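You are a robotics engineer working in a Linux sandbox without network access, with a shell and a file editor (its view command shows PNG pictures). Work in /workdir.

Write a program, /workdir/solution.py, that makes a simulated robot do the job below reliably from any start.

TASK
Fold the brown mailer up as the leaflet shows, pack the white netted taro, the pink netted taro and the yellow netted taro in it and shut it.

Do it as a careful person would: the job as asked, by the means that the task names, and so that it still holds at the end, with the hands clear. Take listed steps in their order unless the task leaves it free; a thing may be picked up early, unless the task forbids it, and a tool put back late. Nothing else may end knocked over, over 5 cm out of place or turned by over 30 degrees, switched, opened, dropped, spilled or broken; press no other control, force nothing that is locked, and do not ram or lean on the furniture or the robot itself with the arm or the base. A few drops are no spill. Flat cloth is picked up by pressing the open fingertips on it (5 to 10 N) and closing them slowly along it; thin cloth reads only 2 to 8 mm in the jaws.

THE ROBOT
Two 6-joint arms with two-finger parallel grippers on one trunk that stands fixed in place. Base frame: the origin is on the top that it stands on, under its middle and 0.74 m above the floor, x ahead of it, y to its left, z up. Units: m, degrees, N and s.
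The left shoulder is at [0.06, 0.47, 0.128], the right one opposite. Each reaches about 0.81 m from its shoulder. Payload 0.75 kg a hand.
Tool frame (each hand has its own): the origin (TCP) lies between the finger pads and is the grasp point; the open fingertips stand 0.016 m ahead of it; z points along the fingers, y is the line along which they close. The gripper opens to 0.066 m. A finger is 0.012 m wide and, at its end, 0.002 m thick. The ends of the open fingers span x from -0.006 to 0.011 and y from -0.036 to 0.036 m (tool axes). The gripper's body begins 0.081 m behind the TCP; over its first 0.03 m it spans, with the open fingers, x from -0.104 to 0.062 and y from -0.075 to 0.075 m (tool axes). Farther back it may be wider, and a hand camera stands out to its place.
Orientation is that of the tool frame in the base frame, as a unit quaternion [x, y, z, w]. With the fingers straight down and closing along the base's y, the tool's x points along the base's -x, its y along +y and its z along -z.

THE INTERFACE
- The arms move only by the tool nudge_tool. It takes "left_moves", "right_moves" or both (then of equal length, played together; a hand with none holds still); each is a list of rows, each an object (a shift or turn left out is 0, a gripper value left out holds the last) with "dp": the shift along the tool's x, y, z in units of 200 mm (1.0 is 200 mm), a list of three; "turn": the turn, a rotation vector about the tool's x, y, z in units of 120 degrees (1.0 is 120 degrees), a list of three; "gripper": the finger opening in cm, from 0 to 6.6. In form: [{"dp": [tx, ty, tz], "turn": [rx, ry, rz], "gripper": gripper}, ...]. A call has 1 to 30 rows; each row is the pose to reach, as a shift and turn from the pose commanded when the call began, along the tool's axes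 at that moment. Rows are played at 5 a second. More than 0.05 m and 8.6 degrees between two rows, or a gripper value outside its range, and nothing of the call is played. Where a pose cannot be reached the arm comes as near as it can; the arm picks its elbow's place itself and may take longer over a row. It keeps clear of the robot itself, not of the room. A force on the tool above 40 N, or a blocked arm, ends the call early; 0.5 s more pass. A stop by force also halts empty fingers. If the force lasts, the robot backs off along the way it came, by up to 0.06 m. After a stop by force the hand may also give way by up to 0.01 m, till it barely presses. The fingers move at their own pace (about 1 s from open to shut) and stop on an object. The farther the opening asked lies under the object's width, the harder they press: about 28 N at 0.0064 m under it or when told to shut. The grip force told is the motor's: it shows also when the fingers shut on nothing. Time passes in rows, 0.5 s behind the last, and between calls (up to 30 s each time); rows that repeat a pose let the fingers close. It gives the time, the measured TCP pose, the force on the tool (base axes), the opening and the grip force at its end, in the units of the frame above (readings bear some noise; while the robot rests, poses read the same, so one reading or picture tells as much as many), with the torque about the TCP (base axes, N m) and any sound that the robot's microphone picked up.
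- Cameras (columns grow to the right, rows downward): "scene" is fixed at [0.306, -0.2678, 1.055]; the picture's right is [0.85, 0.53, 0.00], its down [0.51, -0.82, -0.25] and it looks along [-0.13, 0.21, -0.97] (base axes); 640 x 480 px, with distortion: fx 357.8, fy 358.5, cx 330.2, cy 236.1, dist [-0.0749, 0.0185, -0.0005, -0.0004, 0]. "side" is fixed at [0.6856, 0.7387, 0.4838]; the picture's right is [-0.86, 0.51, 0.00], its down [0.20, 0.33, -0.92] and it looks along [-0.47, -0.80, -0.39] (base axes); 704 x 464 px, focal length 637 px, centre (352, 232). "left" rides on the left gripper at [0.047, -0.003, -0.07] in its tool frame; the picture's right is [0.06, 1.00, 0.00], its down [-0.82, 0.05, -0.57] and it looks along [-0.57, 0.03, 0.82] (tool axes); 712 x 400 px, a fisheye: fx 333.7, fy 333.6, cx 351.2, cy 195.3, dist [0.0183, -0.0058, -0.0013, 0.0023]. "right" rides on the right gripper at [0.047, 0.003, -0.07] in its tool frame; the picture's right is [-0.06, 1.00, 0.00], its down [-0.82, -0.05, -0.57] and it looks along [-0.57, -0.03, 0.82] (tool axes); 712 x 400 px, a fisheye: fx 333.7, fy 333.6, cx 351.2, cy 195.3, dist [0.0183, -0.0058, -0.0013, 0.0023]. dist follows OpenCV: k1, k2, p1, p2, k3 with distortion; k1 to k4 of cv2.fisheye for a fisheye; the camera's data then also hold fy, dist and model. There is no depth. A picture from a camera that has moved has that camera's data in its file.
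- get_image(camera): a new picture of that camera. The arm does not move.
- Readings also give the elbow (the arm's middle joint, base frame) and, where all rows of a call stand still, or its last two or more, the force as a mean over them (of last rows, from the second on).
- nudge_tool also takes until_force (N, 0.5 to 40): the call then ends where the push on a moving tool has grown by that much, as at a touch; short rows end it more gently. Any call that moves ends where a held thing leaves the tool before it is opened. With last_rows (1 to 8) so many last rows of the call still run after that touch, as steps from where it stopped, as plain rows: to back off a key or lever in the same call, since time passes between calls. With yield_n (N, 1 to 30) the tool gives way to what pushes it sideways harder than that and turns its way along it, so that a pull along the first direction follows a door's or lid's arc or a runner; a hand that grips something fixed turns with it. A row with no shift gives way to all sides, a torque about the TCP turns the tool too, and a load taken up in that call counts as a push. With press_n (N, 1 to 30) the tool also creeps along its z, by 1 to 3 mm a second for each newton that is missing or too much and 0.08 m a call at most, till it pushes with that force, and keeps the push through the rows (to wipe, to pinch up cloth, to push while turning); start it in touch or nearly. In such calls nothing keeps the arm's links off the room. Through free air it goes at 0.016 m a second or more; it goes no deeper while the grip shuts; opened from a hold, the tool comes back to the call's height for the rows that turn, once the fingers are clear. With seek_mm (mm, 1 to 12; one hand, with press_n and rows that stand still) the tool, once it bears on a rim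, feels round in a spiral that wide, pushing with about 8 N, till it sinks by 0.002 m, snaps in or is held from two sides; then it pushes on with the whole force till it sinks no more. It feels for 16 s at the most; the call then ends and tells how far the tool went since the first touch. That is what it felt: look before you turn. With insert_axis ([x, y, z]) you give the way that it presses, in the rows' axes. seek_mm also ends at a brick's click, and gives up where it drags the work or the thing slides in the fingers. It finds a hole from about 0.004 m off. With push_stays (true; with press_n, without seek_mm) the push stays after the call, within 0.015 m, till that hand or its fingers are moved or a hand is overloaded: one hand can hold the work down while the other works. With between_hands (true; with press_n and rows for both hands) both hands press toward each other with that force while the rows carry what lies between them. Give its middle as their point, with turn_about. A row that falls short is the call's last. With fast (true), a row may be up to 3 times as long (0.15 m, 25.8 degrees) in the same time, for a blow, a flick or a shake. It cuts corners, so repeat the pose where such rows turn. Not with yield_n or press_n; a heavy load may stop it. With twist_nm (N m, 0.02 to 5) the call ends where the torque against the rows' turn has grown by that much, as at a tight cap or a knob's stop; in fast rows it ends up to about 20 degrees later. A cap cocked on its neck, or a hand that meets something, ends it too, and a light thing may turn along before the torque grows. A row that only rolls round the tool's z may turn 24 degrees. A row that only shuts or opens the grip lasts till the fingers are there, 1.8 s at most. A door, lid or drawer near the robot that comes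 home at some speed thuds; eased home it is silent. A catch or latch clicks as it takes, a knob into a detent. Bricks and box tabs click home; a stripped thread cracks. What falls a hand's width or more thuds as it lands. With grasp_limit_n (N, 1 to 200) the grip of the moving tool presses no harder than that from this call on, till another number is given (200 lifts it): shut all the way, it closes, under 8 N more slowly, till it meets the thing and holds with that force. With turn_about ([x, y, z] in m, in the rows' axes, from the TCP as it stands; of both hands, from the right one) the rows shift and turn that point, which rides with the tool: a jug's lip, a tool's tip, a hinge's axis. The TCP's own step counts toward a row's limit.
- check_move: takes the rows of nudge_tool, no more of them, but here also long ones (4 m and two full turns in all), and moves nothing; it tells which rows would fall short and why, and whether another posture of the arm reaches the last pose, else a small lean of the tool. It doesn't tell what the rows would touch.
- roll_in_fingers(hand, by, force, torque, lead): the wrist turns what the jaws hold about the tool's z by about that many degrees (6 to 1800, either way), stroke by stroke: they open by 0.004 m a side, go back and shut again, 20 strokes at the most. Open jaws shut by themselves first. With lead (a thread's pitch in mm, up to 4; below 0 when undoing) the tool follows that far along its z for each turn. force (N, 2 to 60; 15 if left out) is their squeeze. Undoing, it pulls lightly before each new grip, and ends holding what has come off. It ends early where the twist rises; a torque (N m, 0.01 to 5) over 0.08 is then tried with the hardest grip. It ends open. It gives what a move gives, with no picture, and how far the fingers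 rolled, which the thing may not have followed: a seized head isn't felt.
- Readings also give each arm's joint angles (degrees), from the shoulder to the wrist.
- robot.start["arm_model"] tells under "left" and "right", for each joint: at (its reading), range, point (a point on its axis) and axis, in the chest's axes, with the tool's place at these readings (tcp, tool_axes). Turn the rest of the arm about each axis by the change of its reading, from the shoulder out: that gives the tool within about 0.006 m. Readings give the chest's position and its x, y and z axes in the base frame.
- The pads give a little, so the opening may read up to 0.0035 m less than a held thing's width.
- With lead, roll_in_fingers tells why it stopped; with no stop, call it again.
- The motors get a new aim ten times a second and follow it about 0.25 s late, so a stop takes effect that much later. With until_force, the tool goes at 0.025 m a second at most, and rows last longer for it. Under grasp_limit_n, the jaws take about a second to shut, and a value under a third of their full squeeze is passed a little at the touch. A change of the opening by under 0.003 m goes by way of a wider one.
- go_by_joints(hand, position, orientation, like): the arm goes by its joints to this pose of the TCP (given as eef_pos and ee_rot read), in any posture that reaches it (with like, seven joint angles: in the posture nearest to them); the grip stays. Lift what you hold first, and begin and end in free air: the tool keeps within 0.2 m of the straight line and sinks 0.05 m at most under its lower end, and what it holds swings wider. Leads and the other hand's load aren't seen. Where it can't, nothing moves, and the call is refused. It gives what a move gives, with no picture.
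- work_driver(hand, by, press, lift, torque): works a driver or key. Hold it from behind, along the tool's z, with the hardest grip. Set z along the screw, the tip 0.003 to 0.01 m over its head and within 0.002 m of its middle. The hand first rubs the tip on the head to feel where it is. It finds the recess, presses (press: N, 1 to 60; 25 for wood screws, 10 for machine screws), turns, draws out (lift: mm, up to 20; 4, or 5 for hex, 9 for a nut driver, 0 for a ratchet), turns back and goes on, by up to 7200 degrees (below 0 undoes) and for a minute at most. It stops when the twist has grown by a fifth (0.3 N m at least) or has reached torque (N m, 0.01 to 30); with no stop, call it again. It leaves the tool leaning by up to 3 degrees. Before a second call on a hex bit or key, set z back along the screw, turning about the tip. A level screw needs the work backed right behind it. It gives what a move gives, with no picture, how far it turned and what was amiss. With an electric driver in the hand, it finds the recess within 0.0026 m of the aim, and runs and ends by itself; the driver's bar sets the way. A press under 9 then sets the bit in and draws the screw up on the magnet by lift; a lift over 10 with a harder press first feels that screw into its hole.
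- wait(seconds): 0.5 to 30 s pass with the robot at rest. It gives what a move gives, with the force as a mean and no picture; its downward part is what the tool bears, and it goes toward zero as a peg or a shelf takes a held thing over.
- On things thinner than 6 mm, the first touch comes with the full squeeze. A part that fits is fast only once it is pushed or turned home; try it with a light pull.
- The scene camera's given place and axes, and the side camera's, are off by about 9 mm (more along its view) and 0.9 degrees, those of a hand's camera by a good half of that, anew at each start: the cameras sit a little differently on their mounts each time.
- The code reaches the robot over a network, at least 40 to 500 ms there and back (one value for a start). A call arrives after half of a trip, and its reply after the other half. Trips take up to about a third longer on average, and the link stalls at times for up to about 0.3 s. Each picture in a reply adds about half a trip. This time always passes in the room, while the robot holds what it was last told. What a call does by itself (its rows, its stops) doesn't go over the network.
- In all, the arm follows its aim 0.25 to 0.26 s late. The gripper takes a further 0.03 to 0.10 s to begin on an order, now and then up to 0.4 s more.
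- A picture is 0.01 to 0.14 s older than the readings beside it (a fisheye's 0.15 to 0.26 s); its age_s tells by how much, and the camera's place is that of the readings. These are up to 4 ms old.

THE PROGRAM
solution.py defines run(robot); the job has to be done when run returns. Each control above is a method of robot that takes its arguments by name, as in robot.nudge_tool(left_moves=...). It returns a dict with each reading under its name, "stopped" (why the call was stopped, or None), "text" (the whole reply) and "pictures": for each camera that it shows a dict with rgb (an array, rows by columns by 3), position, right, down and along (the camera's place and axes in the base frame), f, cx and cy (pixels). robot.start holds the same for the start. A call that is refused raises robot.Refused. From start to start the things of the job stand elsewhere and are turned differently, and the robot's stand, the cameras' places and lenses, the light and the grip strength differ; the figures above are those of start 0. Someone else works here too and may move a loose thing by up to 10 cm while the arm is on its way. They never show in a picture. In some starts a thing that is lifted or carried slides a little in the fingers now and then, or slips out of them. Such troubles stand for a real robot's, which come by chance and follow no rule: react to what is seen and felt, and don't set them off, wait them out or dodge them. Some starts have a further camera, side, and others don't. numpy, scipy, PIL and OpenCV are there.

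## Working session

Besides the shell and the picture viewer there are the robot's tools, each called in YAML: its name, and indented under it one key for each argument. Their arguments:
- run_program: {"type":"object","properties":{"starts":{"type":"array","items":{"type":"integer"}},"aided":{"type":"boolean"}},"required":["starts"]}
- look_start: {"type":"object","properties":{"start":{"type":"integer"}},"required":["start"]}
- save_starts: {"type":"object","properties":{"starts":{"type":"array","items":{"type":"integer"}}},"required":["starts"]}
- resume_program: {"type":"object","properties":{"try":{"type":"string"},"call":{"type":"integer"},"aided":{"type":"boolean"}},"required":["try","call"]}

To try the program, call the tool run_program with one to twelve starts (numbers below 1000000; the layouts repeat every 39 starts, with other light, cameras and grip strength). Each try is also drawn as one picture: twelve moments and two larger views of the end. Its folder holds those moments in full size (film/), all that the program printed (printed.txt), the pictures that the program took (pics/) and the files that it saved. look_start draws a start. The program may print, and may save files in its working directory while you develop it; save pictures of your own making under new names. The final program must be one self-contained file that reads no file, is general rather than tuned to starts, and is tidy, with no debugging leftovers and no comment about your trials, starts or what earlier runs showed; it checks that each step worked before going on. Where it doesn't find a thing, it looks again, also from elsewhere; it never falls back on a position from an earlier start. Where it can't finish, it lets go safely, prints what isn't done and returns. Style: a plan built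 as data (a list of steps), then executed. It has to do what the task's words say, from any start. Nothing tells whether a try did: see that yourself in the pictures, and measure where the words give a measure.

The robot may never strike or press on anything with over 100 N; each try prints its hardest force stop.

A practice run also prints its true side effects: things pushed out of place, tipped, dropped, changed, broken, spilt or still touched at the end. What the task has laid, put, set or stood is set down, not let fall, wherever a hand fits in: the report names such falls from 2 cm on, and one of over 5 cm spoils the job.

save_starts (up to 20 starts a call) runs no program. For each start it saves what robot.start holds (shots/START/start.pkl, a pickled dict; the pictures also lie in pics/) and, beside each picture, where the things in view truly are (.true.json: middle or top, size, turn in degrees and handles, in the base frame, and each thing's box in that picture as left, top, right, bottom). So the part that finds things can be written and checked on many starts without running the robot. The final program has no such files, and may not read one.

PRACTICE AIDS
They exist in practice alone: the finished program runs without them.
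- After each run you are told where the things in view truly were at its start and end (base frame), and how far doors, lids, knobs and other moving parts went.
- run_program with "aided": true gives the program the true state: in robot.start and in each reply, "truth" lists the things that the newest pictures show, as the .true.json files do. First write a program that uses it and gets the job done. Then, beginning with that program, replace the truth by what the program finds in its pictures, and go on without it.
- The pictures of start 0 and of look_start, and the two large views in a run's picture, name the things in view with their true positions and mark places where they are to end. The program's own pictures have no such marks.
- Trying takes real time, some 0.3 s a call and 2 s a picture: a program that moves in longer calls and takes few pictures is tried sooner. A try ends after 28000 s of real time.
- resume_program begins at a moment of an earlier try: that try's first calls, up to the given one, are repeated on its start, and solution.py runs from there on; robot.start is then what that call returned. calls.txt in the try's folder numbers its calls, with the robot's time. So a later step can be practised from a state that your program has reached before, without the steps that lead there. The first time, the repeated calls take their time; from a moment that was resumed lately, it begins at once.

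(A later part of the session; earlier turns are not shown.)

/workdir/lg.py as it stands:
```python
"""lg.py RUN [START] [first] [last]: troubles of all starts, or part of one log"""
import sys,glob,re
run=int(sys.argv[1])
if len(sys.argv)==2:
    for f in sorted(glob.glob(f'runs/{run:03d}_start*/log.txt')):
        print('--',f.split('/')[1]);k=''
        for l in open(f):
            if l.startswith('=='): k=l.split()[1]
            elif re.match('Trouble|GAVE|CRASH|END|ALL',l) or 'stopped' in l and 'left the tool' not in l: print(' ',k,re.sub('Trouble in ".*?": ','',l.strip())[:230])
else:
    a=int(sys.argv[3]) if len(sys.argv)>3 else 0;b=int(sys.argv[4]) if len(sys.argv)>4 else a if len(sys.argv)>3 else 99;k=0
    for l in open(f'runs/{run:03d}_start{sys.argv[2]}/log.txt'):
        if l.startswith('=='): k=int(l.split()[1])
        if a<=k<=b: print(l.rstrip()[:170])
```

```bash
cd /workdir && sed -n 1,380p steps.py
```

```text
# ---------------------------------------------------------------- the job

COLOURS = ('white', 'pink', 'yellow')
FLIP = np.diag([1., -1, 1, 1])
HOME = fingers((255, 340, 190), 0, 0, -35)
SURVEY = [HOME, fingers((190, 210, 200), 30, 20, 10), fingers((290, 180, 100), -30, -40, -10),
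          fingers((280, 0, 100), -30, 0, -50), fingers((250, 110, 140), -20, 20, 20), fingers((160, 30, 220), 120, 40, 60),
          fingers((190, -30, 130), 160, 10, 0), fingers((270, 10, 160), 180, -30, 70), fingers((280, 250, 150), 160, -10, 60)]
LOOKOUTS = [fingers((190, 270, 230), 90, 0, 25), fingers((330, 400, 230), 90, 0, 25), fingers((330, 160, 230), 90, 0, 10)]
BENCH = flat(245, 0, 90)        # where the mailer is folded and packed
LATCHED = {'front ear': 90, 'back ear': 90, 'outer': 90, 'top': 87, 'inner': 93}
ASIDE = [(80, 255), (0, 255), (85, 280), (5, 272), (255, 490), (42, 262)]
LANE = 252      # at this y a hand passes between its own base and the mailer


def for_hand(hand, T):
    """A pose on the robot's left, for either hand."""
    return T if hand == 'left' else FLIP @ T @ FLIP


def wall_turn(sign, angle):
    """Takes a pose laid out at the upright front (-1) or back (+1) wall to the wall's angle."""
    return about((0, 56.5 * sign, 1.5), (sign, 0, 0), angle - 90)


def flap_point(outer, top, inner, along):
    """(u, z) of a point on the outside of the inner wall, for the angles of the side flap's three creases."""
    point = np.array([98.3, 1.5])
    for length, angle in ((62.9, outer), (7, outer + top), (along, outer + top + inner)):
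        point = point + length * np.array([cosd(angle), sind(angle)])
    return point + 1.5 * np.array([sind(angle), -cosd(angle)])


def taro_grip(spot, swing, lean=0):
    """The tool pose round a taro that lies along the v of a frame on the table."""
    return spot @ fingers((0, 0, 17), 0, lean, swing) @ shift(0, 0, 8)


def slide(start, goal, n=4):
    """Poses on the table, evenly from one to another."""
    turn = wrap(yaw_of(goal) - yaw_of(start))
    return [flat(*(start + (goal - start) * k)[:2, 3], yaw_of(start) + turn * k) for k in np.linspace(0, 1, n + 1)]


def apart(a, b):
    return np.linalg.norm((a - b)[:2, 3])


class Job:
    """What is known of the mailer and the taros, and the things that the hands can do with them."""

    def __init__(self, robot):
        self.robot, self.arms = robot, Arms(robot)
        self.scene = self.edge = self.box = None
        self.fold, self.locked = {name: 0 for name in PANELS if name != 'floor'}, set()
        self.taros, self.missed, self.carried = {}, set(), None

    # ------------------------------------------------------------ looking

    def picture(self, camera):
        self.arms.wait(0.5)
        return self.arms.call('get_image', camera=camera)['pictures'][camera]

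    def view(self, camera):
        picture = self.picture(camera)
        if camera == 'scene':
            return View(picture, self.scene, (0.3, 0.04))
        return View(picture, hand_camera(camera, self.arms[camera].read, picture, self.arms[camera].error))

    def blank_in_scene(self):
        picture = self.picture('scene')
        view = View(picture, camera_pose(picture))
        blank, _, share, _ = fit([view], find_blank(view)[1], {}, {'place': 20, 'yaw': 5}, (6, 4, 3))
        if share < 0.3:
            raise Failed('the flat mailer is not to be seen')
        return picture, blank

    def survey(self):
        """Finds the flat blank, and measures the errors of arms and cameras on it."""
        self.jump_home()
        _, before = self.blank_in_scene()
        shots = []
        for hand in HANDS:
            for T in SURVEY:
                self.arms.jump(hand, self.arms[hand].solve(for_hand(hand, T)))
                picture = self.picture(hand)
                shots.append((hand, self.arms[hand].read, picture))
            self.jump_home()
        picture, after = self.blank_in_scene()
        errors, blank, agreeing = calibrate(shots, after)
        if apart(before, after) > 3 or min(agreeing.values()) < 6:
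            raise Failed('the pictures of the flat mailer do not agree')
        for hand in HANDS:
            self.arms[hand].error = errors[hand]
        view = View(picture, camera_pose(picture), (8, 0.9))
        fit([view], blank, {}, {}, (14, 10, 6, 4, 3))
        self.scene, self.edge, self.box = view.T, table_edge(view), blank
        self.jump_home()

    def look(self, *creases, hands=HANDS):
        """Finds the mailer's place and the angles of its creases anew; those named may be anywhere."""
        views = {camera: self.view(camera) for camera in ('scene', *hands)}
        ears = [name for name in creases if 'ear' in name[0]]
        box, fold = search(list(views.values()), self.box, self.fold, [name for name in creases if name not in ears])
        slack = {'place': 8, 'yaw': 3, **{name: 10 if name in creases else 2 for name in fold if name not in self.locked}}
        box, fold, share, _ = fit(list(views.values()), box, fold, slack, (8, 5, 3))
        if share < 0.4:
            raise Failed('the mailer does not look as it should')
        for ear in ears:
            fold[ear] = ear_angle(views['left' if ear[1] > 0 else 'right'], box, fold, ear)
        for side in (1, -1):
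            if ('outer', side) in creases and fold['outer', side] > 78:
                fold.update({(name, side): angle for name, angle in LATCHED.items()})
                self.locked |= {(name, side) for name in LATCHED}
        self.box, self.fold = box, fold

    def look_from_elsewhere(self):
        for hand in HANDS:
            self.arms.enter(hand, [for_hand(hand, shift(70, 20, 40) @ HOME)])
        try:
            self.look(*(name for name in self.fold if name not in self.locked))
        finally:
            self.park(*HANDS)

    def find(self, colour):
        """Where a taro lies: by the scene camera, else where it was last seen, else by the hands' cameras."""
        score, taro = find_taro(self.view('scene'), colour)
        if colour in self.missed:
            score = min(score, 0.55)
        elif colour in self.taros and score < 0.75:
            return self.taros[colour]
        for T in LOOKOUTS:
            for hand in HANDS:
                if score < 0.7:
                    place = for_hand(hand, T)
                    self.arms.enter(hand, [place])
                    score, taro = max((score, taro), find_taro(self.view(hand), colour, place[:2, 3], 260), key=lambda b: b[0])
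                    self.park(hand)
        if score < 0.5:
            raise Failed(f'the {colour} taro is not to be seen')
        self.missed.discard(colour)
        self.taros[colour] = taro
        return taro

    # ------------------------------------------------------------ plain moves

    def at(self, hand, T):
        """A tool pose laid out for the left hand at the mailer, for this hand in the base frame."""
        return self.box @ mirrored(T, SIDE[hand])

    def jump_home(self, *hands):
        for hand in hands or sorted(HANDS, key=lambda h: -SIDE[h] * self.arms[h].true()[1, 3]):
            self.arms.jump(hand, self.arms[hand].solve(for_hand(hand, HOME)))

    def park(self, *hands):
        for hand in hands:
            self.arms.enter(hand, [for_hand(hand, HOME)])
            self.arms.go({hand: [(None, OPEN)]})
            self.jump_home(hand)

    def pinch(self, hand, T):
        self.arms.go({hand: [T]})
        self.arms.settle(hand)
        self.arms.go({hand: [(None, 8)]})
        self.grip_card(hand)

    def grip_card(self, hand):
        self.arms.go({hand: [(None, 0)]})
        if not 0.8 < self.arms.opening(hand) < 5:
            raise Failed(f'the {hand} hand did not get hold of the card')

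    def let_go(self, hand, back=70, opening=40):
        self.arms.move({hand: [(None, opening)]})
        self.arms.go({hand: [self.arms[hand].aim @ shift(0, 0, -back)]})
        self.park(hand)

    def overfold(self, hand, grip, start, stages, seconds=15):
        """Takes a pinched wall well past upright, lets its crease set, and stands it up again."""
        arms = self.arms
        arms.go({hand: [grip(a) for a in span(start, 135)]})
        arms[hand].pressing = True
        for angle in stages:
            arms.go({hand: [grip(angle)]}, turn=2)
        arms.wait(seconds)
        self.trace('over', hand)
        arms.go({hand: [grip(a) for a in span(stages[-1], 135)]})
        arms[hand].pressing = False
        arms.go({hand: [grip(a) for a in span(135, 88)]})

    def front_grip(self, hand, angle=88, u=40, swing=-35, height=42):
        return self.at(hand, wall_turn(-1, angle) @ fingers((u, -56.5, height), -90, 0, swing))

    def hold_front(self, hand, *further, **how):
        grip = self.front_grip(hand, self.fold['front'], **how)
        self.arms.enter(hand, [grip @ shift(0, 0, -90), grip, *further])
        self.arms.go({hand: [(grip @ shift(0, 0, -50), 40)]})
        self.pinch(hand, grip)

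    def hold_lid(self, hand, to):
        def grip(angle):
            return self.at(hand, wall_turn(1, angle) @ fingers((35, 56.5, 160), -90, 0, -12))
        _, v, z = apply(panel_poses(self.fold)['lid'], (0, 215, 1.5))
        lean = np.degrees(np.arctan2(z - 1.5, v - 56.5))
        self.arms.enter(hand, [grip(lean) @ shift(0, 0, -95), grip(lean), grip(to)])
        self.pinch(hand, grip(lean))
        self.arms.go({hand: [grip(a) for a in span(lean, to)]}, turn=3)
        self.fold['back'] += to - lean
        self.look(hands=[OTHER[hand]])

    def lies_at(self, place, within=12, turn=5):
        return apart(self.box, place) < within and abs(wrap(yaw_of(self.box) - yaw_of(place))) < turn

    def centre(self):
        """Slides the mailer back to its place by its front wall, if it has strayed."""
        if not self.lies_at(BENCH):
            self.hold_front('right', swing=-8, height=44)
            grip = inv(self.box) @ self.arms['right'].aim
            self.arms.go({'right': [B @ grip for B in slide(self.box, BENCH)]}, step=10, turn=3)
            self.box = BENCH
            self.let_go('right')
            self.look()

    def recover(self):
        """After a failure: puts back what is carried, opens the hands and takes them away."""
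        arms = self.arms
        if self.carried:
            arms.wait(2)
        for hand in sorted(HANDS, key=lambda h: arms[h].true()[2, 3]):
            arms[hand].pressing = False
            if self.carried and self.carried[0] == hand and arms.opening(hand) > 25:
                self.put_back(*self.carried)
            if apart(arms[hand].aim, for_hand(hand, HOME)) > 5:
                arms.move({hand: [(None, min(OPEN, arms.opening(hand) + 14))]}, grasp_limit_n=200)
                clear = arms[hand].aim @ shift(0, 0, -60)
                for T in (clear, shift(0, 0, max(0, 150 - clear[2, 3])) @ clear):
                    if arms.allows(hand, [T]):
                        arms.move({hand: [T]}, step=15)
                try:
                    self.park(hand)
                except Failed:
                    self.jump_home(hand)
        if self.carried:
            self.missed.add(self.carried[2])
        self.carried = None

    # ------------------------------------------------------------ the taros

    def overhang(self):
        """The place of the blank at which its front wall stands out over the table's edge."""
        return flat(min(self.edge - 52, 334), 0, 90)

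    def overhangs(self):
        u, v, _ = apply(inv(self.overhang()), self.box[:3, 3])
        return abs(u) < 20 and abs(v) < 9 and self.lies_at(self.overhang(), 25, 4)

    def in_the_way(self, taro):
        swept = np.concatenate([apply(B, POINTS) for B in slide(self.box, self.overhang(), 8)])
        x, y = taro[:2, 3]
        return abs(y) < np.interp(x, (100, 130, 190, 210), (235, 320, 320, 470)) or np.hypot(*(swept[:, :2] - (x, y)).T).min() < 48

    def grip_for(self, hand, taro):
        """A grip across a taro, and its swing. Near the arm's base it has to be askew by some degrees."""
        away = (taro - shift(*shoulder(hand)))[:3, 3] * (1, 1, 0)
        away /= np.linalg.norm(away)
        axis = wrap(yaw_of(taro), 180)
        sign = np.sign(wrap(np.degrees(np.arctan2(away[1], away[0])) - axis))
        for askew in range(0, 91, 15):
            for swing, lean in ((22, 0), (22, 12), (36, 0), (36, 14)):
                grip = taro_grip(flat(*taro[:2, 3], axis + 90 + sign * askew), swing, lean * SIDE[hand])
                if self.arms.allows(hand, [shift(0, 0, 110) @ grip, shift(*-6 * away) @ grip]):
                    return grip, askew
        raise Failed('a taro is out of reach')

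    def pick(self, hand, colour):
        """Comes down on a taro, looking at it on the way, and shuts the fingers on it."""
        arms, height = self.arms, 110
        for _ in range(6):
            taro = self.taros[colour]
            grip, askew = self.grip_for(hand, taro)
            arms.enter(hand, [shift(0, 0, height) @ grip, grip])
            score, seen = find_taro(self.view(hand), colour, taro[:2, 3])
            self.note(colour, score, seen)
            if score < 0.5:
                self.missed.add(colour)
                raise Failed(f'the {colour} taro is not where it was')
            self.taros[colour] = seen
            if height < 110 and apart(seen, taro) < 6 and abs(wrap(yaw_of(seen) - yaw_of(taro), 180)) < 20:
                break
            height = 55 if apart(seen, taro) < 30 else 110
        else:
            raise Failed(f'the {colour} taro does not keep still')
        arms.go({hand: [grip]}, step=10)
        arms.settle(hand)
        arms.go({hand: [(None, 0)]}, grasp_limit_n=15)
        arms.wait(1.5)
        self.trace(f'gripped {askew}', hand)
        if not 25 < arms.opening(hand) < 64.5:
            raise Failed(f'the fingers missed the {colour} taro')
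        self.carried = hand, grip, colour
        return grip, askew

    def carry(self, hand, colour, grip, goal):
        """From a grip on the table to above another, round the arm's base and as low as the other taros allow."""
        way, away = [grip], (grip - shift(*shoulder(hand)))[:2, 3]
        if np.linalg.norm(away) < 200:
            way.append(shift(*away * 30 / np.linalg.norm(away), 0) @ grip)
        lane = [x for x in (way[-1][0, 3], goal[0, 3]) if x < 150]
        if len(lane) == 1:
            lane.insert(int(way[-1][0, 3] < 150), 230)
        way += [taro_grip(flat(x, LANE * SIDE[hand], 90), 22) for x in lane] + [goal]
        passed = [T for a, b in zip(way, way[1:]) for T in slide(a, b, 20)]
        crossed = any(apart(T, taro) < 70 for T in passed for c, taro in self.taros.items() if c != colour)
        self.arms.go({hand: [shift(0, 0, 45 if crossed else 15) @ T for T in way] + [shift(0, 0, 15) @ goal]}, step=20, carrying=True)

    def put_back(self, hand, grip, colour):
        here = self.arms[hand].aim
        if abs(here[1, 3]) < 200 and here[0, 3] > 150:
            beside = taro_grip(flat(260, LANE * SIDE[hand], 90), 25)
            self.arms.go({hand: [shift(0, 0, 110 - T[2, 3]) @ T for T in (here, beside)]}, step=15)
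            here = beside
        self.carry(hand, colour, shift(0, 0, grip[2, 3] - here[2, 3]) @ here, grip)
        self.arms.go({hand: [grip]}, step=4)

    def set_down(self, hand, colour, goal):
        arms = self.arms
        arms.go({hand: [shift(0, 0, 8) @ goal]}, step=12, carrying=True)
        arms.settle(hand)
        arms.go({hand: [goal]}, step=4)
        self.trace('down', hand)
        self.carried = None
        arms.go({hand: [(None, min(OPEN, arms.opening(hand) + 8))]}, grasp_limit_n=200)
        arms.go({hand: [goal @ shift(0, 0, -80)]}, step=15)
        score, self.taros[colour] = find_taro(self.view(hand), colour, goal[:2, 3], 60)
        self.note(colour, score, self.taros[colour])
        if score < 0.45:
            self.missed.add(colour)
            raise Failed(f'the {colour} taro is not where it was set down')

    def is_clear(self, colour):
        return not self.in_the_way(self.taros[colour])

    def is_packed(self, colour):
        u, v = (inv(self.box) @ self.taros[colour])[:2, 3]
        return abs(u) < 80 and abs(v) < 45 and colour not in self.missed

    def move_aside(self, hand, colour, grip):
        spots = [T for T in (flat(x, y * SIDE[hand], 90) for x, y in ASIDE)
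                 if all(apart(T, other) > 78 for c, other in self.taros.items() if c != colour)]
        spots = [T for T in spots if self.fold['back'] > 45 or not self.in_the_way(T)]
        if not spots:
            raise Failed(f'there is no room for the {colour} taro')
        goal = taro_grip(spots[0], 22)
        self.carry(hand, colour, grip, goal)
        self.set_down(hand, colour, goal)
        self.park(hand)

    def put_aside(self, colour):
        hand = 'left' if self.find(colour)[1, 3] > 0 else 'right'
        if not self.is_clear(colour):
            self.move_aside(hand, colour, self.pick(hand, colour)[0])

    def pack(self, colour, u, v):
        """Carries a taro low to the mailer's side, looks at the mailer once more, and lifts the taro in."""
        arms = self.arms
        self.centre()
        hand = 'left' if self.find(colour)[1, 3] > self.box[1, 3] else 'right'
        if self.is_packed(colour):
            return
        grip, askew = self.pick(hand, colour)
        if askew > 15:
            self.move_aside(hand, colour, grip)
            grip, _ = self.pick(hand, colour)
        beside = taro_grip(flat(260, LANE * SIDE[hand], 90), 25)
        self.carry(hand, colour, grip, beside)
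        self.look(hands=[OTHER[hand]])
        if not self.lies_at(BENCH, 25, 10):
            raise Failed('the mailer has been moved')
        near = taro_grip(self.box @ shift(150 * SIDE[hand], -15, 0), 25)
```

```bash
cd /workdir && sed -n 380,720p steps.py
```

```text
        near = taro_grip(self.box @ shift(150 * SIDE[hand], -15, 0), 25)
        goal = taro_grip(self.box @ shift(u, v, 3), 25, 9 * np.sign(u))
        arms.go({hand: [shift(0, 0, 15) @ near, shift(0, 0, 84) @ near]}, step=20, carrying=True)
        arms.go({hand: [shift(max(0, v), 0, 81) @ goal]}, step=20, carrying=True)
        self.set_down(hand, colour, goal)
        arms.go({hand: [shift(0, 0, 105) @ beside]})
        self.park(hand)

    # ------------------------------------------------------------ the front and back walls

    def drag(self):
        """Slides the blank under two fingertips."""
        arms = self.arms

        def tip(hand, box, z=None):
            """Without a height, a little below the card; nearer its shoulder the arm is stiffer."""
            T = box @ mirrored(fingers((130, -20, 0), 0, 0, 10), SIDE[hand])
            return shift(0, 0, np.interp(apart(T, shift(*shoulder(hand))), (250, 450), (-0.5, -4)) if z is None else z) @ T
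        for hand in HANDS:
            arms.enter(hand, [tip(hand, self.box, 120), tip(hand, self.box)])
        arms.go({h: [(tip(h, self.box, 14), 8)] for h in HANDS})
        arms.settle(*HANDS)
        for hand in HANDS:
            arms[hand].pressing = True
        arms.go({h: [tip(h, self.box)] for h in HANDS}, step=5)
        arms.go({h: [tip(h, B) for B in slide(self.box, self.overhang())] for h in HANDS}, step=10, turn=3)
        self.box = self.overhang()
        self.trace('dragged', *HANDS)
        arms.go({h: [shift(*(arms[h].aim - arms[h].true())[:2, 3], 0) @ arms[h].aim] for h in HANDS}, step=4)
        for hand in HANDS:
            arms[hand].pressing = False
        arms.go({h: [shift(0, 0, 15) @ arms[h].true(), tip(h, self.box, 120)] for h in HANDS})
        self.park(*HANDS)

    def raise_front(self, hand='right'):
        """Pinches the front wall from the side, where it stands out over the table's edge, and folds it up."""
        arms = self.arms

        def grip(angle):
            return self.front_grip(hand, angle, 80, -53)
        under = shift(0, 0, -12) @ grip(26)
        way = [shift(0, 0, 100) @ grip(60) @ shift(0, 0, -60), under @ shift(0, 0, -62), under]
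        arms.enter(hand, way + [grip(a) for a in span(26, 137, 20)])
        arms.go({hand: [(way[1], 50), under]})
        arms.settle(hand)
        arms.go({hand: [(grip(26), 16)]}, step=3)
        self.grip_card(hand)
        arms.go({hand: [grip(a) for a in span(26, 136)]})
        self.trace('front', hand)
        arms.wait(5)
        arms.go({hand: [grip(a) for a in span(136, 80)]})
        self.fold['front'] = 78
        self.let_go(hand, 60, 30)

    def upright_grip(self, angle):
        return self.front_grip('right', angle, 40, -8, 44)

    def set_front(self):
        """Overfolds the front wall till it stays upright."""
        near = flat(min(self.box[0, 3], 295), 0, 90)
        self.hold_front('right', *(near @ inv(self.box) @ self.upright_grip(a) for a in (90, 120, 152)), swing=-8, height=44)
        self.box = near
        self.arms.go({'right': [self.upright_grip(self.fold['front'])]}, step=10)
        self.overfold('right', self.upright_grip, self.fold['front'], (140, 145, 149))
        self.fold['front'] = 87
        self.let_go('right')

    def ear_grip(self, wall, ear=None, along=17, low=0):
        """The left hand's grip on the back ear, bent so that the hand stays clear of the table."""
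        ear = np.interp(wall, (0, 60, 105, 150), (45, 0, 0, -35)) if ear is None else ear
        return self.at('left', wall_turn(1, wall) @ about((95, 56.5, 0), (0, 0, -1), ear)
                       @ fingers((95 + along, 56.5 - low, 44.5), -90, 0, -62))

    def pinch_flat_ear(self, *further):
        """The right hand tips the mailer, so that a finger of the left gets under the back ear."""
        arms, grip = self.arms, self.ear_grip
        arms.go({'right': [self.box @ about((-98, 0, 0), (0, -1, 0), 9) @ inv(self.box) @ self.upright_grip(88)]}, turn=2)
        self.trace('tipped', 'right')

        def under(u, z):
            return shift(0, u - 105.6, z - 12) @ grip(0, 45, 15, 33)
        arms.enter('left', [shift(0, 0, 70) @ grip(10, 10) @ shift(0, 0, -70), under(170, 30), under(170, 7), under(136, 7),
                            grip(0), *further])
        arms.go({'left': [under(170, 30), under(165, 10)]})
        arms.settle('left')
        arms.go({'left': [under(128, 10)]}, step=10)
        arms.go({'right': [self.upright_grip(88)]}, turn=2)
        arms.go({'left': [under(120, 16), grip(0, 45, low=33)]}, step=5)
        self.trace('under', *HANDS)
        arms.settle('right')
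        arms.go({'left': [(grip(0), 8)]}, step=3)
        arms.settle(*HANDS, within=2)
        self.grip_card('left')

    def raise_back(self):
        """The right hand draws the lid out from under the pole; the left folds the back wall up by its ear."""
        arms, grip, start = self.arms, self.ear_grip, self.fold['back']
        self.hold_front('right', swing=-8, height=44)
        self.box = flat(345, 0, 90)
        arms.go({'right': [self.upright_grip(88)]}, step=10)
        further = [grip(60)] + [BENCH @ inv(self.box) @ grip(a) for a in span(60, 158, 20)]
        if start < 18:
            self.pinch_flat_ear(*further)
        else:
            ear = grip(start, self.fold['back ear', 1])
            arms.enter('left', [shift(0, 0, 50) @ ear @ shift(0, 0, -70), ear, *further])
            arms.go({'left': [(ear @ shift(0, 0, -55), 30)]})
            self.pinch('left', ear)
        self.trace('pinched', *HANDS)
        arms.go({'left': [grip(a) for a in span(start, 70)]})
        self.box, self.fold['back'] = BENCH, 70
        arms.go({'right': [self.upright_grip(88)], 'left': [grip(70)]}, step=10)
        self.let_go('right', 60)
        self.overfold('left', grip, 70, (142, 149, 156))
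        self.fold.update({'back': 85, ('back ear', 1): -10, ('back ear', -1): -15})
        self.let_go('left')

    def set_back(self):
        """Overfolds the back wall once more."""
        self.centre()
        self.hold_lid('right', 85)
        grip = self.ear_grip(85)
        self.arms.enter('left', [grip @ shift(0, 0, -90), grip] + [self.ear_grip(a) for a in span(85, 160, 20)])
        self.pinch('left', grip)
        self.let_go('right', 95)
        self.overfold('left', self.ear_grip, 85, (142, 150, 159), 25)
        self.let_go('left')

    # ------------------------------------------------------------ the ears and the side walls

    def fold_ear(self, hand, ear):
        """One hand holds the ear's wall; a fingertip of the other sweeps the ear well inward."""
        arms, sign = self.arms, 1 if ear == 'back ear' else -1
        self.centre()
        if sign > 0:
            self.hold_lid(OTHER[hand], 90)
        else:
            self.hold_front(OTHER[hand])

        def tip(angle, gap=3.5, radius=42):
            turn = about((95, 56.5 * sign, 0), (0, 0, -sign), angle)
            return self.at(hand, fingers(apply(turn, (95 + radius, (56.5 + gap) * sign, 27)), -96 - 6 * sign, 0, -55))
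        first = tip(-26, 17, 40)
        way = [shift(0, 0, 50) @ first @ shift(0, 0, -85), first @ shift(0, 0, -35), first]
        push = [tip(a) for a in span(-30, 140, 10)]
        arms.enter(hand, way + push)
        arms.go({hand: [(way[1], 0), first]})
        arms.settle(hand)
        arms.go({hand: push}, step=8)
        arms.wait(10)
        self.trace('ear', hand)
        arms.go({hand: [tip(a) for a in span(140, 70, 10)] + [tip(70) @ shift(0, 0, -60)]}, step=12)
        self.fold[ear, SIDE[hand]] = 80
        self.park(hand)
        self.let_go(OTHER[hand], 95)

    def roll_side(self, hand):
        """The other hand holds the lid and tips the mailer, so that a finger gets under the side flap; that finger
        lifts the flap and rolls it over the ears, pushing close to the narrow top so that its crease bends first.
        A flap that has sprung back is caught between the open fingers."""
        arms, holder, side = self.arms, OTHER[hand], SIDE[hand]
        self.centre()
        self.hold_lid(holder, 91)

        def tip(point, slope, opening=0, finger=-1):
            return self.at(hand, fingers((point[0], -15, point[1]), 0, slope - 90, 10, finger * opening / 2)), opening

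        def roll(total):
            top = np.interp(total, (20, 105, 150, 175), (14, 90, 88, 72))
            point = flap_point(90, top, total - top, np.interp(total, (108, 150), (18, 54)))
            slope = np.interp(total, (20, 60, 100, 150), (50, 46, 58, 90))
            return tip(point, slope, min(OPEN, (np.interp(total, (130, 170), (104, 101.5)) - point[0]) / sind(slope)))
        if self.fold['top', side] + self.fold['inner', side] < 55:
            way = [tip((255, 90), 40), tip((255, 20), 40), tip((208, 20), 40)]
            rise = [tip(flap_point(a, 10, 10, np.interp(a, (25, 80), (38, 18))), np.interp(a, (20, 60), (40, 50)))
                    for a in span(5, 90, 5)] + [roll(a) for a in span(20, 100, 8)]
            tipped = 9
        else:
            way = [tip((210, 90), 30, OPEN, 1), tip((200, 22), 30, OPEN, 1), tip((150, 22), 30, OPEN, 1)]
            rise = [tip((99.8 + 55 * cosd(a), 1.5 + 55 * sind(a)), np.interp(a, (45, 90), (30, 50)), OPEN, 1) for a in span(30, 90)]
            tipped = 0
        over, down, home = [roll(108)], [roll(a) for a in span(108, 156, 6)], [roll(a) for a in span(156, 180, 8)]
        arms.enter(hand, [T for T, _ in way + rise + over + down + home])
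        held = arms[holder].aim
        arms.go({holder: [self.box @ about((-98 * side, 0, 0), (0, -side, 0), tipped) @ inv(self.box) @ held]}, turn=2)
        arms.go({hand: way[:2]})
        arms.settle(hand)
        arms.go({hand: way[2:]}, step=8)
        self.trace('under', hand)
        arms.go({holder: [held], hand: rise[:1]}, turn=2, step=8)
        arms.go({hand: rise[1:] + over}, step=8)
        arms.settle(hand, within=2)
        arms.wait(8)
        self.trace('top', hand)
        arms.go({hand: down}, step=8)
        arms.wait(4)
        self.trace('dwelt', hand)
        arms.clicks = 0
        arms.go({hand: home}, step=8)
        self.trace('rolled', hand)
        self.latch(hand)
        clear = shift(0, 0, 110 - arms[hand].aim[2, 3]) @ arms[hand].aim
        arms.go({hand: [clear, shift(0, 70 * side, 10) @ clear]}, step=15)
        self.fold.update({(name, side): angle for name, angle in LATCHED.items()})
        self.seat(hand, 56)
        if not arms.clicks:
            self.seat(hand, 53)
        self.park(hand)
        self.let_go(holder, 95)

    def latch(self, hand):
        """Squeezes a rolled side wall and strokes it down till its tabs click into the floor."""
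        arms, start = self.arms, self.arms[hand].aim
        for squeeze in (8, 8, 12, 8):
            arms.go({hand: [start]}, step=3)
            arms.go({hand: [(None, 0)]}, grasp_limit_n=squeeze)
            self.trace('squeezed', hand)
            if arms.opening(hand) < 6:
                raise Failed('the side flap is not between the fingers')
            arms[hand].pressing = True
            for depth in (3, 6, 9, 12):
                if not arms.clicks and arms.force(hand)[2] < 26:
                    arms.go({hand: [shift(0, 0, -depth) @ start]}, step=1.5)
                    arms.wait(3)
                    self.trace('stroke', hand)
            arms.wait(6)
            arms.go({hand: [shift(0, 0, -2) @ start]}, step=3)
            arms[hand].pressing = False
            if arms.clicks:
                break
            arms.go({hand: [(None, 12)]})
        arms.go({hand: [(None, 30)]}, grasp_limit_n=200)
        self.trace('opened', hand)

    def seat(self, hand, down):
        """Presses a side wall down, so that its tabs go into the slots of the floor."""
        arms = self.arms

        def tip(z):
            return self.at(hand, fingers((92.5, -20, z), -25, 0, 0))
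        arms.enter(hand, [tip(110), tip(60)])
        arms.go({hand: [(tip(74), 0)]})
        arms.settle(hand)
        arms[hand].pressing = True
        for z in span(67, down, 2.5):
            arms.go({hand: [tip(z)]}, step=2)
        self.trace('seat', hand)
        arms.wait(8)
        arms.go({hand: [tip(72)]}, step=4)
        arms[hand].pressing = False
        arms.go({hand: [tip(105), shift(20, 90 * SIDE[hand], 0) @ tip(105)]})

    # ------------------------------------------------------------ the lid

    def fold_wing(self, hand):
        arms = self.arms
        self.centre()
        self.hold_lid(OTHER[hand], 88)

        def tip(angle, gap=3.5):
            radius = np.interp(angle, (0, 50, 100, 150), (42, 54, 46, 42))
            point = apply(about((87, 56.5, 0), (0, 0, -1), angle), (87 + radius, 56.5 + gap, 130))
            return self.at(hand, fingers(point, 90 - np.interp(angle, (60, 150), (0, 25)), 0, 65))
        first = tip(0, 22)
        push = [tip(a) for a in span(-10, 152, 10)]
        arms.enter(hand, [first @ shift(0, 0, -60), first] + push)
        arms.go({hand: [(first, 0)]})
        arms.settle(hand)
        arms.go({hand: push[:7]}, step=4)
        arms.go({hand: push[7:]}, step=6)
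        arms.wait(12)
        self.trace('wing', hand)
        arms.go({hand: [tip(a) for a in span(152, 80, 10)] + [tip(80) @ shift(0, 0, -60)]}, step=12)
        self.fold['wing', SIDE[hand]] = 85
        self.park(hand)
        self.let_go(OTHER[hand], 95)

    def bend_tuck(self, hand='right'):
        arms = self.arms
        self.centre()

        def grip(angle):
            return self.at(hand, about((0, 56.5, 175), (1, 0, 0), angle) @ fingers((30, 56.5, 190), -90, 0, -30))
        arms.enter(hand, [grip(0) @ shift(0, 0, -70)] + [grip(a) for a in span(-20, 100, 20)])
        arms.go({hand: [(None, 50)]})
        self.pinch(hand, grip(0))
        arms.go({hand: [grip(a) for a in span(0, 100)]})
        arms.wait(5)
        self.trace('tuck', hand)
        arms.go({hand: [grip(a) for a in span(100, 55)]})
        self.fold['tuck'] = 55
        self.let_go(hand)

    def shut(self, hand='right'):
        """One hand straddles lid and tuck flap and steers the flap in behind the front wall; the other backs the box."""
        arms, holder = self.arms, OTHER[hand]
        self.centre()

        def straddle(lid, tuck, gap=0, behind=0):
            P = panel_poses({'back': 90, 'lid': lid, 'tuck': tuck})
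            front, rear = apply(P['tuck'], (-35, 230 + 36, -gap)), apply(P['lid'], (-35, 119.7 + 76, -behind))
            line = front - rear
            tilt = np.degrees(np.arctan2(line[2], -line[1]))
            opening = min(OPEN, np.linalg.norm(line))
            return self.at(hand, fingers(front, -90, tilt, -15, opening / 2)), opening

        def press(lid, tilt, opening=OPEN):
            point = apply(panel_poses({'back': 90, 'lid': lid})['lid'], (-35, 119.7 + 80, 0))
            return self.at(hand, fingers(point, -90, tilt, -15, -opening / 2)), opening
        way = [straddle(0, 50, 8, 26), straddle(10, 65, 0, 22), straddle(20, 75, 0, 15), straddle(30, 82, 0, 7), straddle(40, 88)]
        bend = [straddle(*a) for a in ((42, 100), (44, 110), (46, 116), (54, 116), (61, 115), (66, 113), (71, 111))]
        down = [press(74, -30, 45), press(77, -18, 50), press(82, -2), press(87, 6)]
        above = way[0][0] @ shift(0, 0, -50)
        arms.enter(hand, [shift(0, 170 * SIDE[hand], 20) @ above, above] + [T for T, _ in way + bend + down + [press(96, 8)]])
        arms.go({hand: [above, (None, way[0][1]), way[0]]})
        arms.settle(hand)
        arms.go({hand: way[1:]}, step=5, turn=3)
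        self.fold.update(lid=40, tuck=88)
        self.trace('over', hand)
        stop = self.at(holder, fingers((42, 61, 40), 115, 0, 50, -2))
        away = [shift(-12, 0, 0) @ stop, shift(-12, 0, 0) @ stop @ shift(0, 0, -150)]
        arms.enter(holder, away[::-1] + [stop])
        arms.go({holder: [(away[0], 0)]})
        arms.go({holder: [stop]}, step=4)
        arms.settle(holder)
        self.trace('backed', holder)
        for k, w in enumerate(bend + down):
            arms.go({hand: [w]}, step=5, turn=3)
            arms.settle(hand, within=1.5)
            if k > 5: self.trace(f'bend{k}', hand)
        arms[hand].pressing = True
        arms.go({hand: [press(96, 8)]}, step=3)
        arms.wait(15)
        self.trace('pressed', hand)
        self.fold.update(lid=90, tuck=90)
        arms.go({holder: away})
        arms[hand].pressing = False
        arms.go({hand: [shift(0, 0, 70) @ arms[hand].aim]}, step=10)
        self.park(*HANDS)
```

run_program:
  starts: [0,30,2,3,4,21,29,8,9,10,11,12]
  aided: true

```text
start 0: the simulator could not run this start; take another

start 30: the simulator could not run this start; take another

start 2: the simulator could not run this start; take another

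start 3: the program ran to its end; ended at 655 s after 473 calls; force stops 0; side effects: none; picture: runs/051_start3/film.png
truly, at the start (base frame, m): brown mailer middle [0.204, -0.049, 0.002], turned 53.0 degrees; white netted taro middle [0.289, -0.246, 0.017], turned 167.0 degrees; brown mailer inside top [0.201, -0.046, 0.003], turned 53.0 degrees; pink netted taro middle [0.143, -0.3, 0.017], turned -159.0 degrees; yellow netted taro middle [0.292, 0.206, 0.018], turned 161.0 degrees; brown mailer right front ear middle [0.346, -0.006, 0.002], turned to -0.0 degrees (shut 90.0, open 0.0); brown mailer right outer wall middle [0.283, 0.054, 0.002], turned to -0.0 degrees (shut 90.0, open 0.0); brown mailer right wall top middle [0.304, 0.082, 0.002], turned to 0.0 degrees (shut 90.0, open 0.0); brown mailer front wall middle [0.274, -0.102, 0.002], turned to 0.0 degrees (shut 90.0, open 0.0); brown mailer right inner wall middle [0.325, 0.109, 0.002], turned to 0.0 degrees (shut 90.0, open 0.0); brown mailer right back ear middle [0.208, 0.099, 0.002], turned to 0.0 degrees (shut 90.0, open 0.0); brown mailer back wall middle [0.134, 0.005, 0.002], turned to -0.0 degrees (shut 90.0, open 0.0); brown mailer left front ear middle [0.2, -0.197, 0.002], turned to -0.0 degrees (shut 90.0, open 0.0); brown mailer right lid wing middle [0.132, 0.145, 0.002], turned to 0.0 degrees (shut 90.0, open 0.0); brown mailer left outer wall middle [0.125, -0.152, 0.002], turned to -0.0 degrees (shut 90.0, open 0.0); brown mailer lid middle [0.066, 0.057, 0.002], turned to -0.0 degrees (shut 90.0, open 0.0)
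truly, at the end (base frame, m): brown mailer middle [0.368, -0.002, 0.034], turned 92.0 degrees; white netted taro middle [0.001, -0.256, 0.017], turned 172.0 degrees; brown mailer inside top [0.364, -0.002, 0.033], turned 92.0 degrees; pink netted taro middle [0.254, -0.494, 0.017], turned 172.0 degrees; yellow netted taro middle [0.084, 0.254, 0.018], turned 179.0 degrees; brown mailer right inner wall middle [0.361, 0.197, 0.035], turned to -0.0 degrees (shut 90.0, open 0.0); brown mailer left inner wall middle [0.373, -0.201, 0.036], turned to 1.0 degrees (shut 90.0, open 0.0); brown mailer right wall top middle [0.362, 0.163, 0.034], turned to 0.1 degrees (shut 90.0, open 0.0); brown mailer left wall top middle [0.373, -0.167, 0.035], turned to 1.0 degrees (shut 90.0, open 0.0); brown mailer right front ear middle [0.406, 0.119, 0.096], turned to -7.6 degrees (shut 90.0, open 0.0); brown mailer right outer wall middle [0.363, 0.128, 0.034], turned to 0.4 degrees (shut 90.0, open 0.0); brown mailer right back ear middle [0.287, 0.115, 0.007], turned to 11.7 degrees (shut 90.0, open 0.0); brown mailer left outer wall middle [0.372, -0.132, 0.034], turned to 0.3 degrees (shut 90.0, open 0.0); brown mailer left front ear middle [0.414, -0.12, 0.096], turned to -7.6 degrees (shut 90.0, open 0.0); brown mailer left back ear middle [0.295, -0.125, 0.003], turned to 1.3 degrees (shut 90.0, open 0.0); brown mailer left lid wing middle [0.207, -0.118, 0.003], turned to 1.0 degrees (shut 90.0, open 0.0)
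truly, parts that move: brown mailer right front ear turns from 90 (shut) to 0 (open) degrees: -0 at the start, -19.5 to -0 on the way, -7.6 at the end; brown mailer right outer wall turns from 90 (shut) to 0 (open) degrees: -0 at the start, -0 to 2.2 on the way, 0.4 at the end; brown mailer right wall top turns from 90 (shut) to 0 (open) degrees: 0 at the start, 0 to 0.2 on the way, 0.1 at the end; brown mailer front wall turns from 90 (shut) to 0 (open) degrees: 0 at the start, 0 to 145 on the way, 70.2 at the end; brown mailer right inner wall turns from 90 (shut) to 0 (open) degrees: 0 at the start, 0 to 0 on the way, -0 at the end; brown mailer right back ear turns from 90 (shut) to 0 (open) degrees: 0 at the start, -1.6 to 44.5 on the way, 11.7 at the end; brown mailer back wall turns from 90 (shut) to 0 (open) degrees: -0 at the start, -0.1 to 79.6 on the way, 35.3 at the end; brown mailer left front ear turns from 90 (shut) to 0 (open) degrees: -0 at the start, -19.5 to 0.1 on the way, -7.6 at the end

start 4: the simulator could not run this start; take another

start 21: the simulator could not run this start; take another

start 29: the simulator could not run this start; take another

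start 8: the simulator could not run this start; take another

start 9: the simulator could not run this start; take another

start 10: the simulator could not run this start; take another

start 11: the simulator could not run this start; take another

start 12: the simulator could not run this start; take another
```

```bash
cd /workdir && ls -d runs/05* && for d in runs/051*; do echo $d; ls $d | head -20; done; cat runs/051_start3/printed.txt | tail -20; python lg.py 051; df -h /workdir | tail -1; du -sh runs
```

```text
runs/050_start0
runs/050_start2
runs/050_start21
runs/050_start25
runs/050_start29
runs/050_start3
runs/050_start30
runs/050_start32
runs/050_start4
runs/050_start5
runs/051_start0
runs/051_start10
runs/051_start11
runs/051_start12
runs/051_start2
runs/051_start21
runs/051_start29
runs/051_start3
runs/051_start30
runs/051_start4
runs/051_start8
runs/051_start9
runs/051_start0
log.txt
mark_0.pkl
mark_1.pkl
mark_10.pkl
mark_11.pkl
mark_12.pkl
mark_13.pkl
mark_14.pkl
mark_15.pkl
mark_16.pkl
mark_17.pkl
mark_18.pkl
mark_19.pkl
mark_2.pkl
mark_20.pkl
mark_21.pkl
mark_22.pkl
mark_23.pkl
mark_24.pkl
mark_3.pkl
runs/051_start10
log.txt
mark_0.pkl
mark_1.pkl
mark_10.pkl
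mark_11.pkl
mark_12.pkl
mark_13.pkl
mark_14.pkl
mark_15.pkl
mark_16.pkl
mark_17.pkl
mark_18.pkl
mark_19.pkl
mark_2.pkl
mark_20.pkl
mark_21.pkl
mark_22.pkl
mark_23.pkl
mark_3.pkl
mark_4.pkl
runs/051_start11
log.txt
mark_0.pkl
mark_1.pkl
mark_10.pkl
mark_11.pkl
mark_12.pkl
mark_13.pkl
mark_14.pkl
mark_15.pkl
mark_16.pkl
mark_17.pkl
mark_18.pkl
mark_19.pkl
mark_2.pkl
mark_20.pkl
mark_21.pkl
mark_22.pkl
mark_23.pkl
mark_3.pkl
mark_4.pkl
runs/051_start12
log.txt
mark_0.pkl
mark_1.pkl
mark_10.pkl
mark_11.pkl
mark_12.pkl
mark_13.pkl
mark_14.pkl
mark_15.pkl
mark_16.pkl
mark_17.pkl
mark_18.pkl
mark_19.pkl
mark_2.pkl
mark_20.pkl
mark_21.pkl
mark_22.pkl
mark_23.pkl
mark_24.pkl
mark_3.pkl
runs/051_start2
log.txt
mark_0.pkl
mark_1.pkl
mark_10.pkl
mark_11.pkl
mark_12.pkl
mark_13.pkl
mark_14.pkl
mark_15.pkl
mark_16.pkl
mark_17.pkl
mark_18.pkl
mark_19.pkl
mark_2.pkl
mark_20.pkl
mark_21.pkl
mark_22.pkl
mark_23.pkl
mark_3.pkl
mark_4.pkl
runs/051_start21
log.txt
mark_0.pkl
mark_1.pkl
mark_10.pkl
mark_11.pkl
mark_12.pkl
mark_13.pkl
mark_14.pkl
mark_15.pkl
mark_16.pkl
mark_17.pkl
mark_18.pkl
mark_19.pkl
mark_2.pkl
mark_20.pkl
mark_21.pkl
mark_22.pkl
mark_23.pkl
mark_3.pkl
mark_4.pkl
runs/051_start29
log.txt
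mark_0.pkl
mark_1.pkl
mark_10.pkl
mark_11.pkl
mark_12.pkl
mark_13.pkl
mark_14.pkl
mark_15.pkl
mark_16.pkl
mark_17.pkl
mark_18.pkl
mark_19.pkl
mark_2.pkl
mark_20.pkl
mark_21.pkl
mark_22.pkl
mark_23.pkl
mark_24.pkl
mark_3.pkl
runs/051_start3
calls.txt
film
film.png
log.txt
mark_0.pkl
mark_1.pkl
mark_2.pkl
mark_3.pkl
mark_4.pkl
mark_5.pkl
mark_6.pkl
mark_7.pkl
mark_8.pkl
mark_9.pkl
pics
printed.txt
seen.pkl
solution.py
runs/051_start30
log.txt
mark_0.pkl
mark_1.pkl
mark_10.pkl
mark_11.pkl
mark_12.pkl
mark_13.pkl
mark_14.pkl
mark_15.pkl
mark_16.pkl
mark_17.pkl
mark_18.pkl
mark_19.pkl
mark_2.pkl
mark_20.pkl
mark_21.pkl
mark_22.pkl
mark_23.pkl
mark_3.pkl
mark_4.pkl
runs/051_start4
log.txt
mark_0.pkl
mark_1.pkl
mark_10.pkl
mark_11.pkl
mark_12.pkl
mark_13.pkl
mark_14.pkl
mark_15.pkl
mark_16.pkl
mark_17.pkl
mark_18.pkl
mark_19.pkl
mark_2.pkl
mark_20.pkl
mark_21.pkl
mark_22.pkl
mark_23.pkl
mark_3.pkl
mark_4.pkl
runs/051_start8
log.txt
mark_0.pkl
mark_1.pkl
mark_10.pkl
mark_11.pkl
mark_12.pkl
mark_13.pkl
mark_14.pkl
mark_15.pkl
mark_16.pkl
mark_17.pkl
mark_18.pkl
mark_19.pkl
mark_2.pkl
mark_20.pkl
mark_21.pkl
mark_22.pkl
mark_23.pkl
mark_24.pkl
mark_3.pkl
runs/051_start9
log.txt
mark_0.pkl
mark_1.pkl
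mark_10.pkl
mark_11.pkl
mark_12.pkl
mark_13.pkl
mark_14.pkl
mark_15.pkl
mark_16.pkl
mark_17.pkl
mark_18.pkl
mark_19.pkl
mark_2.pkl
mark_20.pkl
mark_21.pkl
mark_22.pkl
mark_23.pkl
mark_3.pkl
mark_4.pkl
-- 051_start0
  24 ALL DONE
  24 END {'fe+': 90, 'o+': 90, 't+': 92, 'i+': 88, 'front': 85, 'be+': 90, 'back': 91, 'fe-': 90, 'w+': 89, 'o-': 90, 'lid': 91, 'i-': 87, 't-': 92, 'tuck': 88, 'be-': 90, 'w-': 89} ['(-53 -5 87)', '(4 13 84)', '(64 -9 96)']
-- 051_start10
-- 051_start11
-- 051_start12
  24 ALL DONE
  24 END {'front': 85, 'fe+': 90, 'fe-': 90, 'o+': 90, 't+': 90, 'o-': 90, 'i+': 89, 'back': 91, 'i-': 88, 'be+': 90, 't-': 92, 'be-': 90, 'w-': 89, 'w+': 89, 'lid': 91, 'tuck': 88} ['(-54 -3 82)', '(3 18 81)', '(51 -12 96)']
-- 051_start2
  10 EXC Failed('a move was stopped: a hand is held back') ['raise_back:1177', 'pinch_flat_ear:1166', 'settle:318', 'go:297']
  10 a move was stopped: a hand is held back
  16 forced
  17 forced
  22 EXC Failed('a move was stopped: a hand is held back') ['fold_wing:1344', 'go:297']
  22 a move was stopped: a hand is held back
  24 #966 stopped stopped in row 1 (right hand): the force on the tool passed its limit at 44 N (the readings are from after the
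  24 EXC Failed('a move was stopped: stopped in row 1 (right hand): t ['shut:1403', 'settle:318', 'go:297']
  24 a move was stopped: stopped in row 1 (right hand): the force on the tool passed its limit at 44 N (the readings are from after the stop); the commanded pose is now the measured one
-- 051_start21
-- 051_start29
  24 ALL DONE
  24 END {'fe-': 90, 'front': 85, 'o-': 90, 't-': 88, 'i-': 92, 'fe+': 90, 'i+': 87, 'be-': 90, 'back': 91, 't+': 92, 'o+': 90, 'be+': 90, 'w+': 89, 'lid': 91, 'tuck': 88, 'w-': 89} ['(-57 -8 80)', '(1 17 79)', '(61 -7 97)']
-- 051_start3
  10 forced
  10 forced
  10 forced
  10 forced
  10 GAVE UP 10
  10 END {'fe+': -8, 'o+': 0, 't+': 0, 'front': 70, 'i+': 0, 'be+': 12, 'back': 35, 'fe-': -8, 'w+': 0, 'o-': 0, 'lid': -1, 'i-': 1, 't-': 1, 'be-': 1, 'tuck': 0, 'w-': 1} ['(-242 375 80)', '(-488 129 80)', '(265 276 87)']
-- 051_start30
-- 051_start4
  24 #901 stopped stopped in row 2 (right hand): the force on the tool passed its limit at 47 N (the readings are from after the
  24 EXC Failed('a move was stopped: stopped in row 2 (right hand): t ['shut:1402', 'go:297']
  24 a move was stopped: stopped in row 2 (right hand): the force on the tool passed its limit at 47 N (the readings are from after the stop); the commanded pose is now the measured one
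  24 EXC Failed('a move was stopped: a hand is held back') ['shut:1371', 'centre:913', 'hold_front:894', 'pinch:859']
  24 a move was stopped: a hand is held back
  24 #927 stopped stopped in row 1 (right hand): the force on the tool passed its limit at 46 N (the readings are from after the
  24 EXC Failed('a move was stopped: a hand is held back') ['shut:1371', 'centre:913', 'hold_front:894', 'pinch:859']
  24 a move was stopped: a hand is held back
-- 051_start8
  24 ALL DONE
  24 END {'fe+': 90, 'front': 85, 'o+': 90, 't+': 92, 'i+': 87, 'be+': 90, 'fe-': 90, 'back': 91, 't-': 91, 'i-': 88, 'o-': 90, 'be-': 90, 'w+': 89, 'lid': 91, 'w-': 89, 'tuck': 88} ['(-55 -1 82)', '(2 17 77)', '(63 -6 96)']
-- 051_start9
/dev/vda        252G  6.0G   76G   8% /
4.3G	runs
```

```bash
cd /workdir && for d in runs/051*; do echo $d $(ls $d | grep -v mark_ | tr '\n' ' ') $(stat -c %y $d/log.txt | cut -c12-19) $(stat -c %y $d/mark_0.pkl | cut -c12-19) $(ls $d/pics 2>/dev/null | wc -l) "$(tail -1 $d/log.txt | cut -c1-80)"; done; for d in runs/050*; do echo $d $(stat -c %y $d/mark_0.pkl | cut -c12-19) $(stat -c %y $d/log.txt | cut -c12-19)  $(stat -c %y $d/film.png | cut -c12-19); done; free -g
```

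```text
runs/051_start0 log.txt pics printed.txt seen.pkl solution.py 02:18:35 01:51:32 354 END {'fe+': 90, 'o+': 90, 't+': 92, 'i+': 88, 'front': 85, 'be+': 90, 'back': 91
runs/051_start10 log.txt pics printed.txt solution.py 02:24:18 01:49:22 388 [over #897] d(0 0 0) w-=87 lid=36 tuck=83 |e(-1 -1 6) F(-6 2 2) g53
runs/051_start11 log.txt pics printed.txt solution.py 02:22:27 01:51:57 366 == 24 shut the lid
runs/051_start12 log.txt pics printed.txt seen.pkl solution.py 02:19:42 01:49:14 404 END {'front': 85, 'fe+': 90, 'fe-': 90, 'o+': 90, 't+': 90, 'o-': 90, 'i+': 89, 
runs/051_start2 log.txt pics printed.txt solution.py 02:21:05 01:50:45 398 Trouble in "shut the lid": a move was stopped: stopped in row 1 (right hand): th
runs/051_start21 log.txt pics printed.txt solution.py 02:25:19 01:51:52 382 [look (245 -0 89) #915] d(-1 0 -0)
runs/051_start29 log.txt pics printed.txt seen.pkl solution.py 02:19:41 01:49:08 404 END {'fe-': 90, 'front': 85, 'o-': 90, 't-': 88, 'i-': 92, 'fe+': 90, 'i+': 87, 
runs/051_start3 calls.txt film film.png log.txt pics printed.txt seen.pkl solution.py 02:03:50 01:50:32 196 END {'fe+': -8, 'o+': 0, 't+': 0, 'front': 70, 'i+': 0, 'be+': 12, 'back': 35, '
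runs/051_start30 log.txt pics printed.txt solution.py 02:23:16 01:50:42 398 [bend10 #982] d(2 -12 -6) lid=88 tuck=91 |e(-0 3 -2) F(8 -3 -0) g66
runs/051_start4 log.txt pics printed.txt solution.py 02:22:22 01:51:36 392 Trouble in "shut the lid": a move was stopped: a hand is held back
runs/051_start8 log.txt pics printed.txt seen.pkl solution.py 02:20:44 01:50:42 402 END {'fe+': 90, 'front': 85, 'o+': 90, 't+': 92, 'i+': 87, 'be+': 90, 'fe-': 90,
runs/051_start9 log.txt pics printed.txt solution.py 02:25:13 01:49:22 364 [bend10 #867] d(-1 4 -2) lid=89 tuck=90 |e(1 2 -0) F(3 -1 -1) g66
runs/050_start0 00:45:37 01:18:16 00:00:00
runs/050_start2 00:45:05 01:15:18 00:00:00
runs/050_start21 00:43:46 01:19:41 00:00:00
runs/050_start25 00:44:52 01:13:41 00:00:00
runs/050_start29 00:43:40 01:14:46 00:00:00
runs/050_start3 00:45:07 01:12:40 00:00:00
runs/050_start30 00:43:30 01:19:12 00:00:00
runs/050_start32 00:43:42 01:14:42 00:00:00
runs/050_start4 00:45:00 01:13:42 00:00:00
runs/050_start5 00:46:01 01:20:28 00:00:00
               total        used        free      shared  buff/cache   available
Mem:               3           0           3           0           0           3
Swap:              0           0           0
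```

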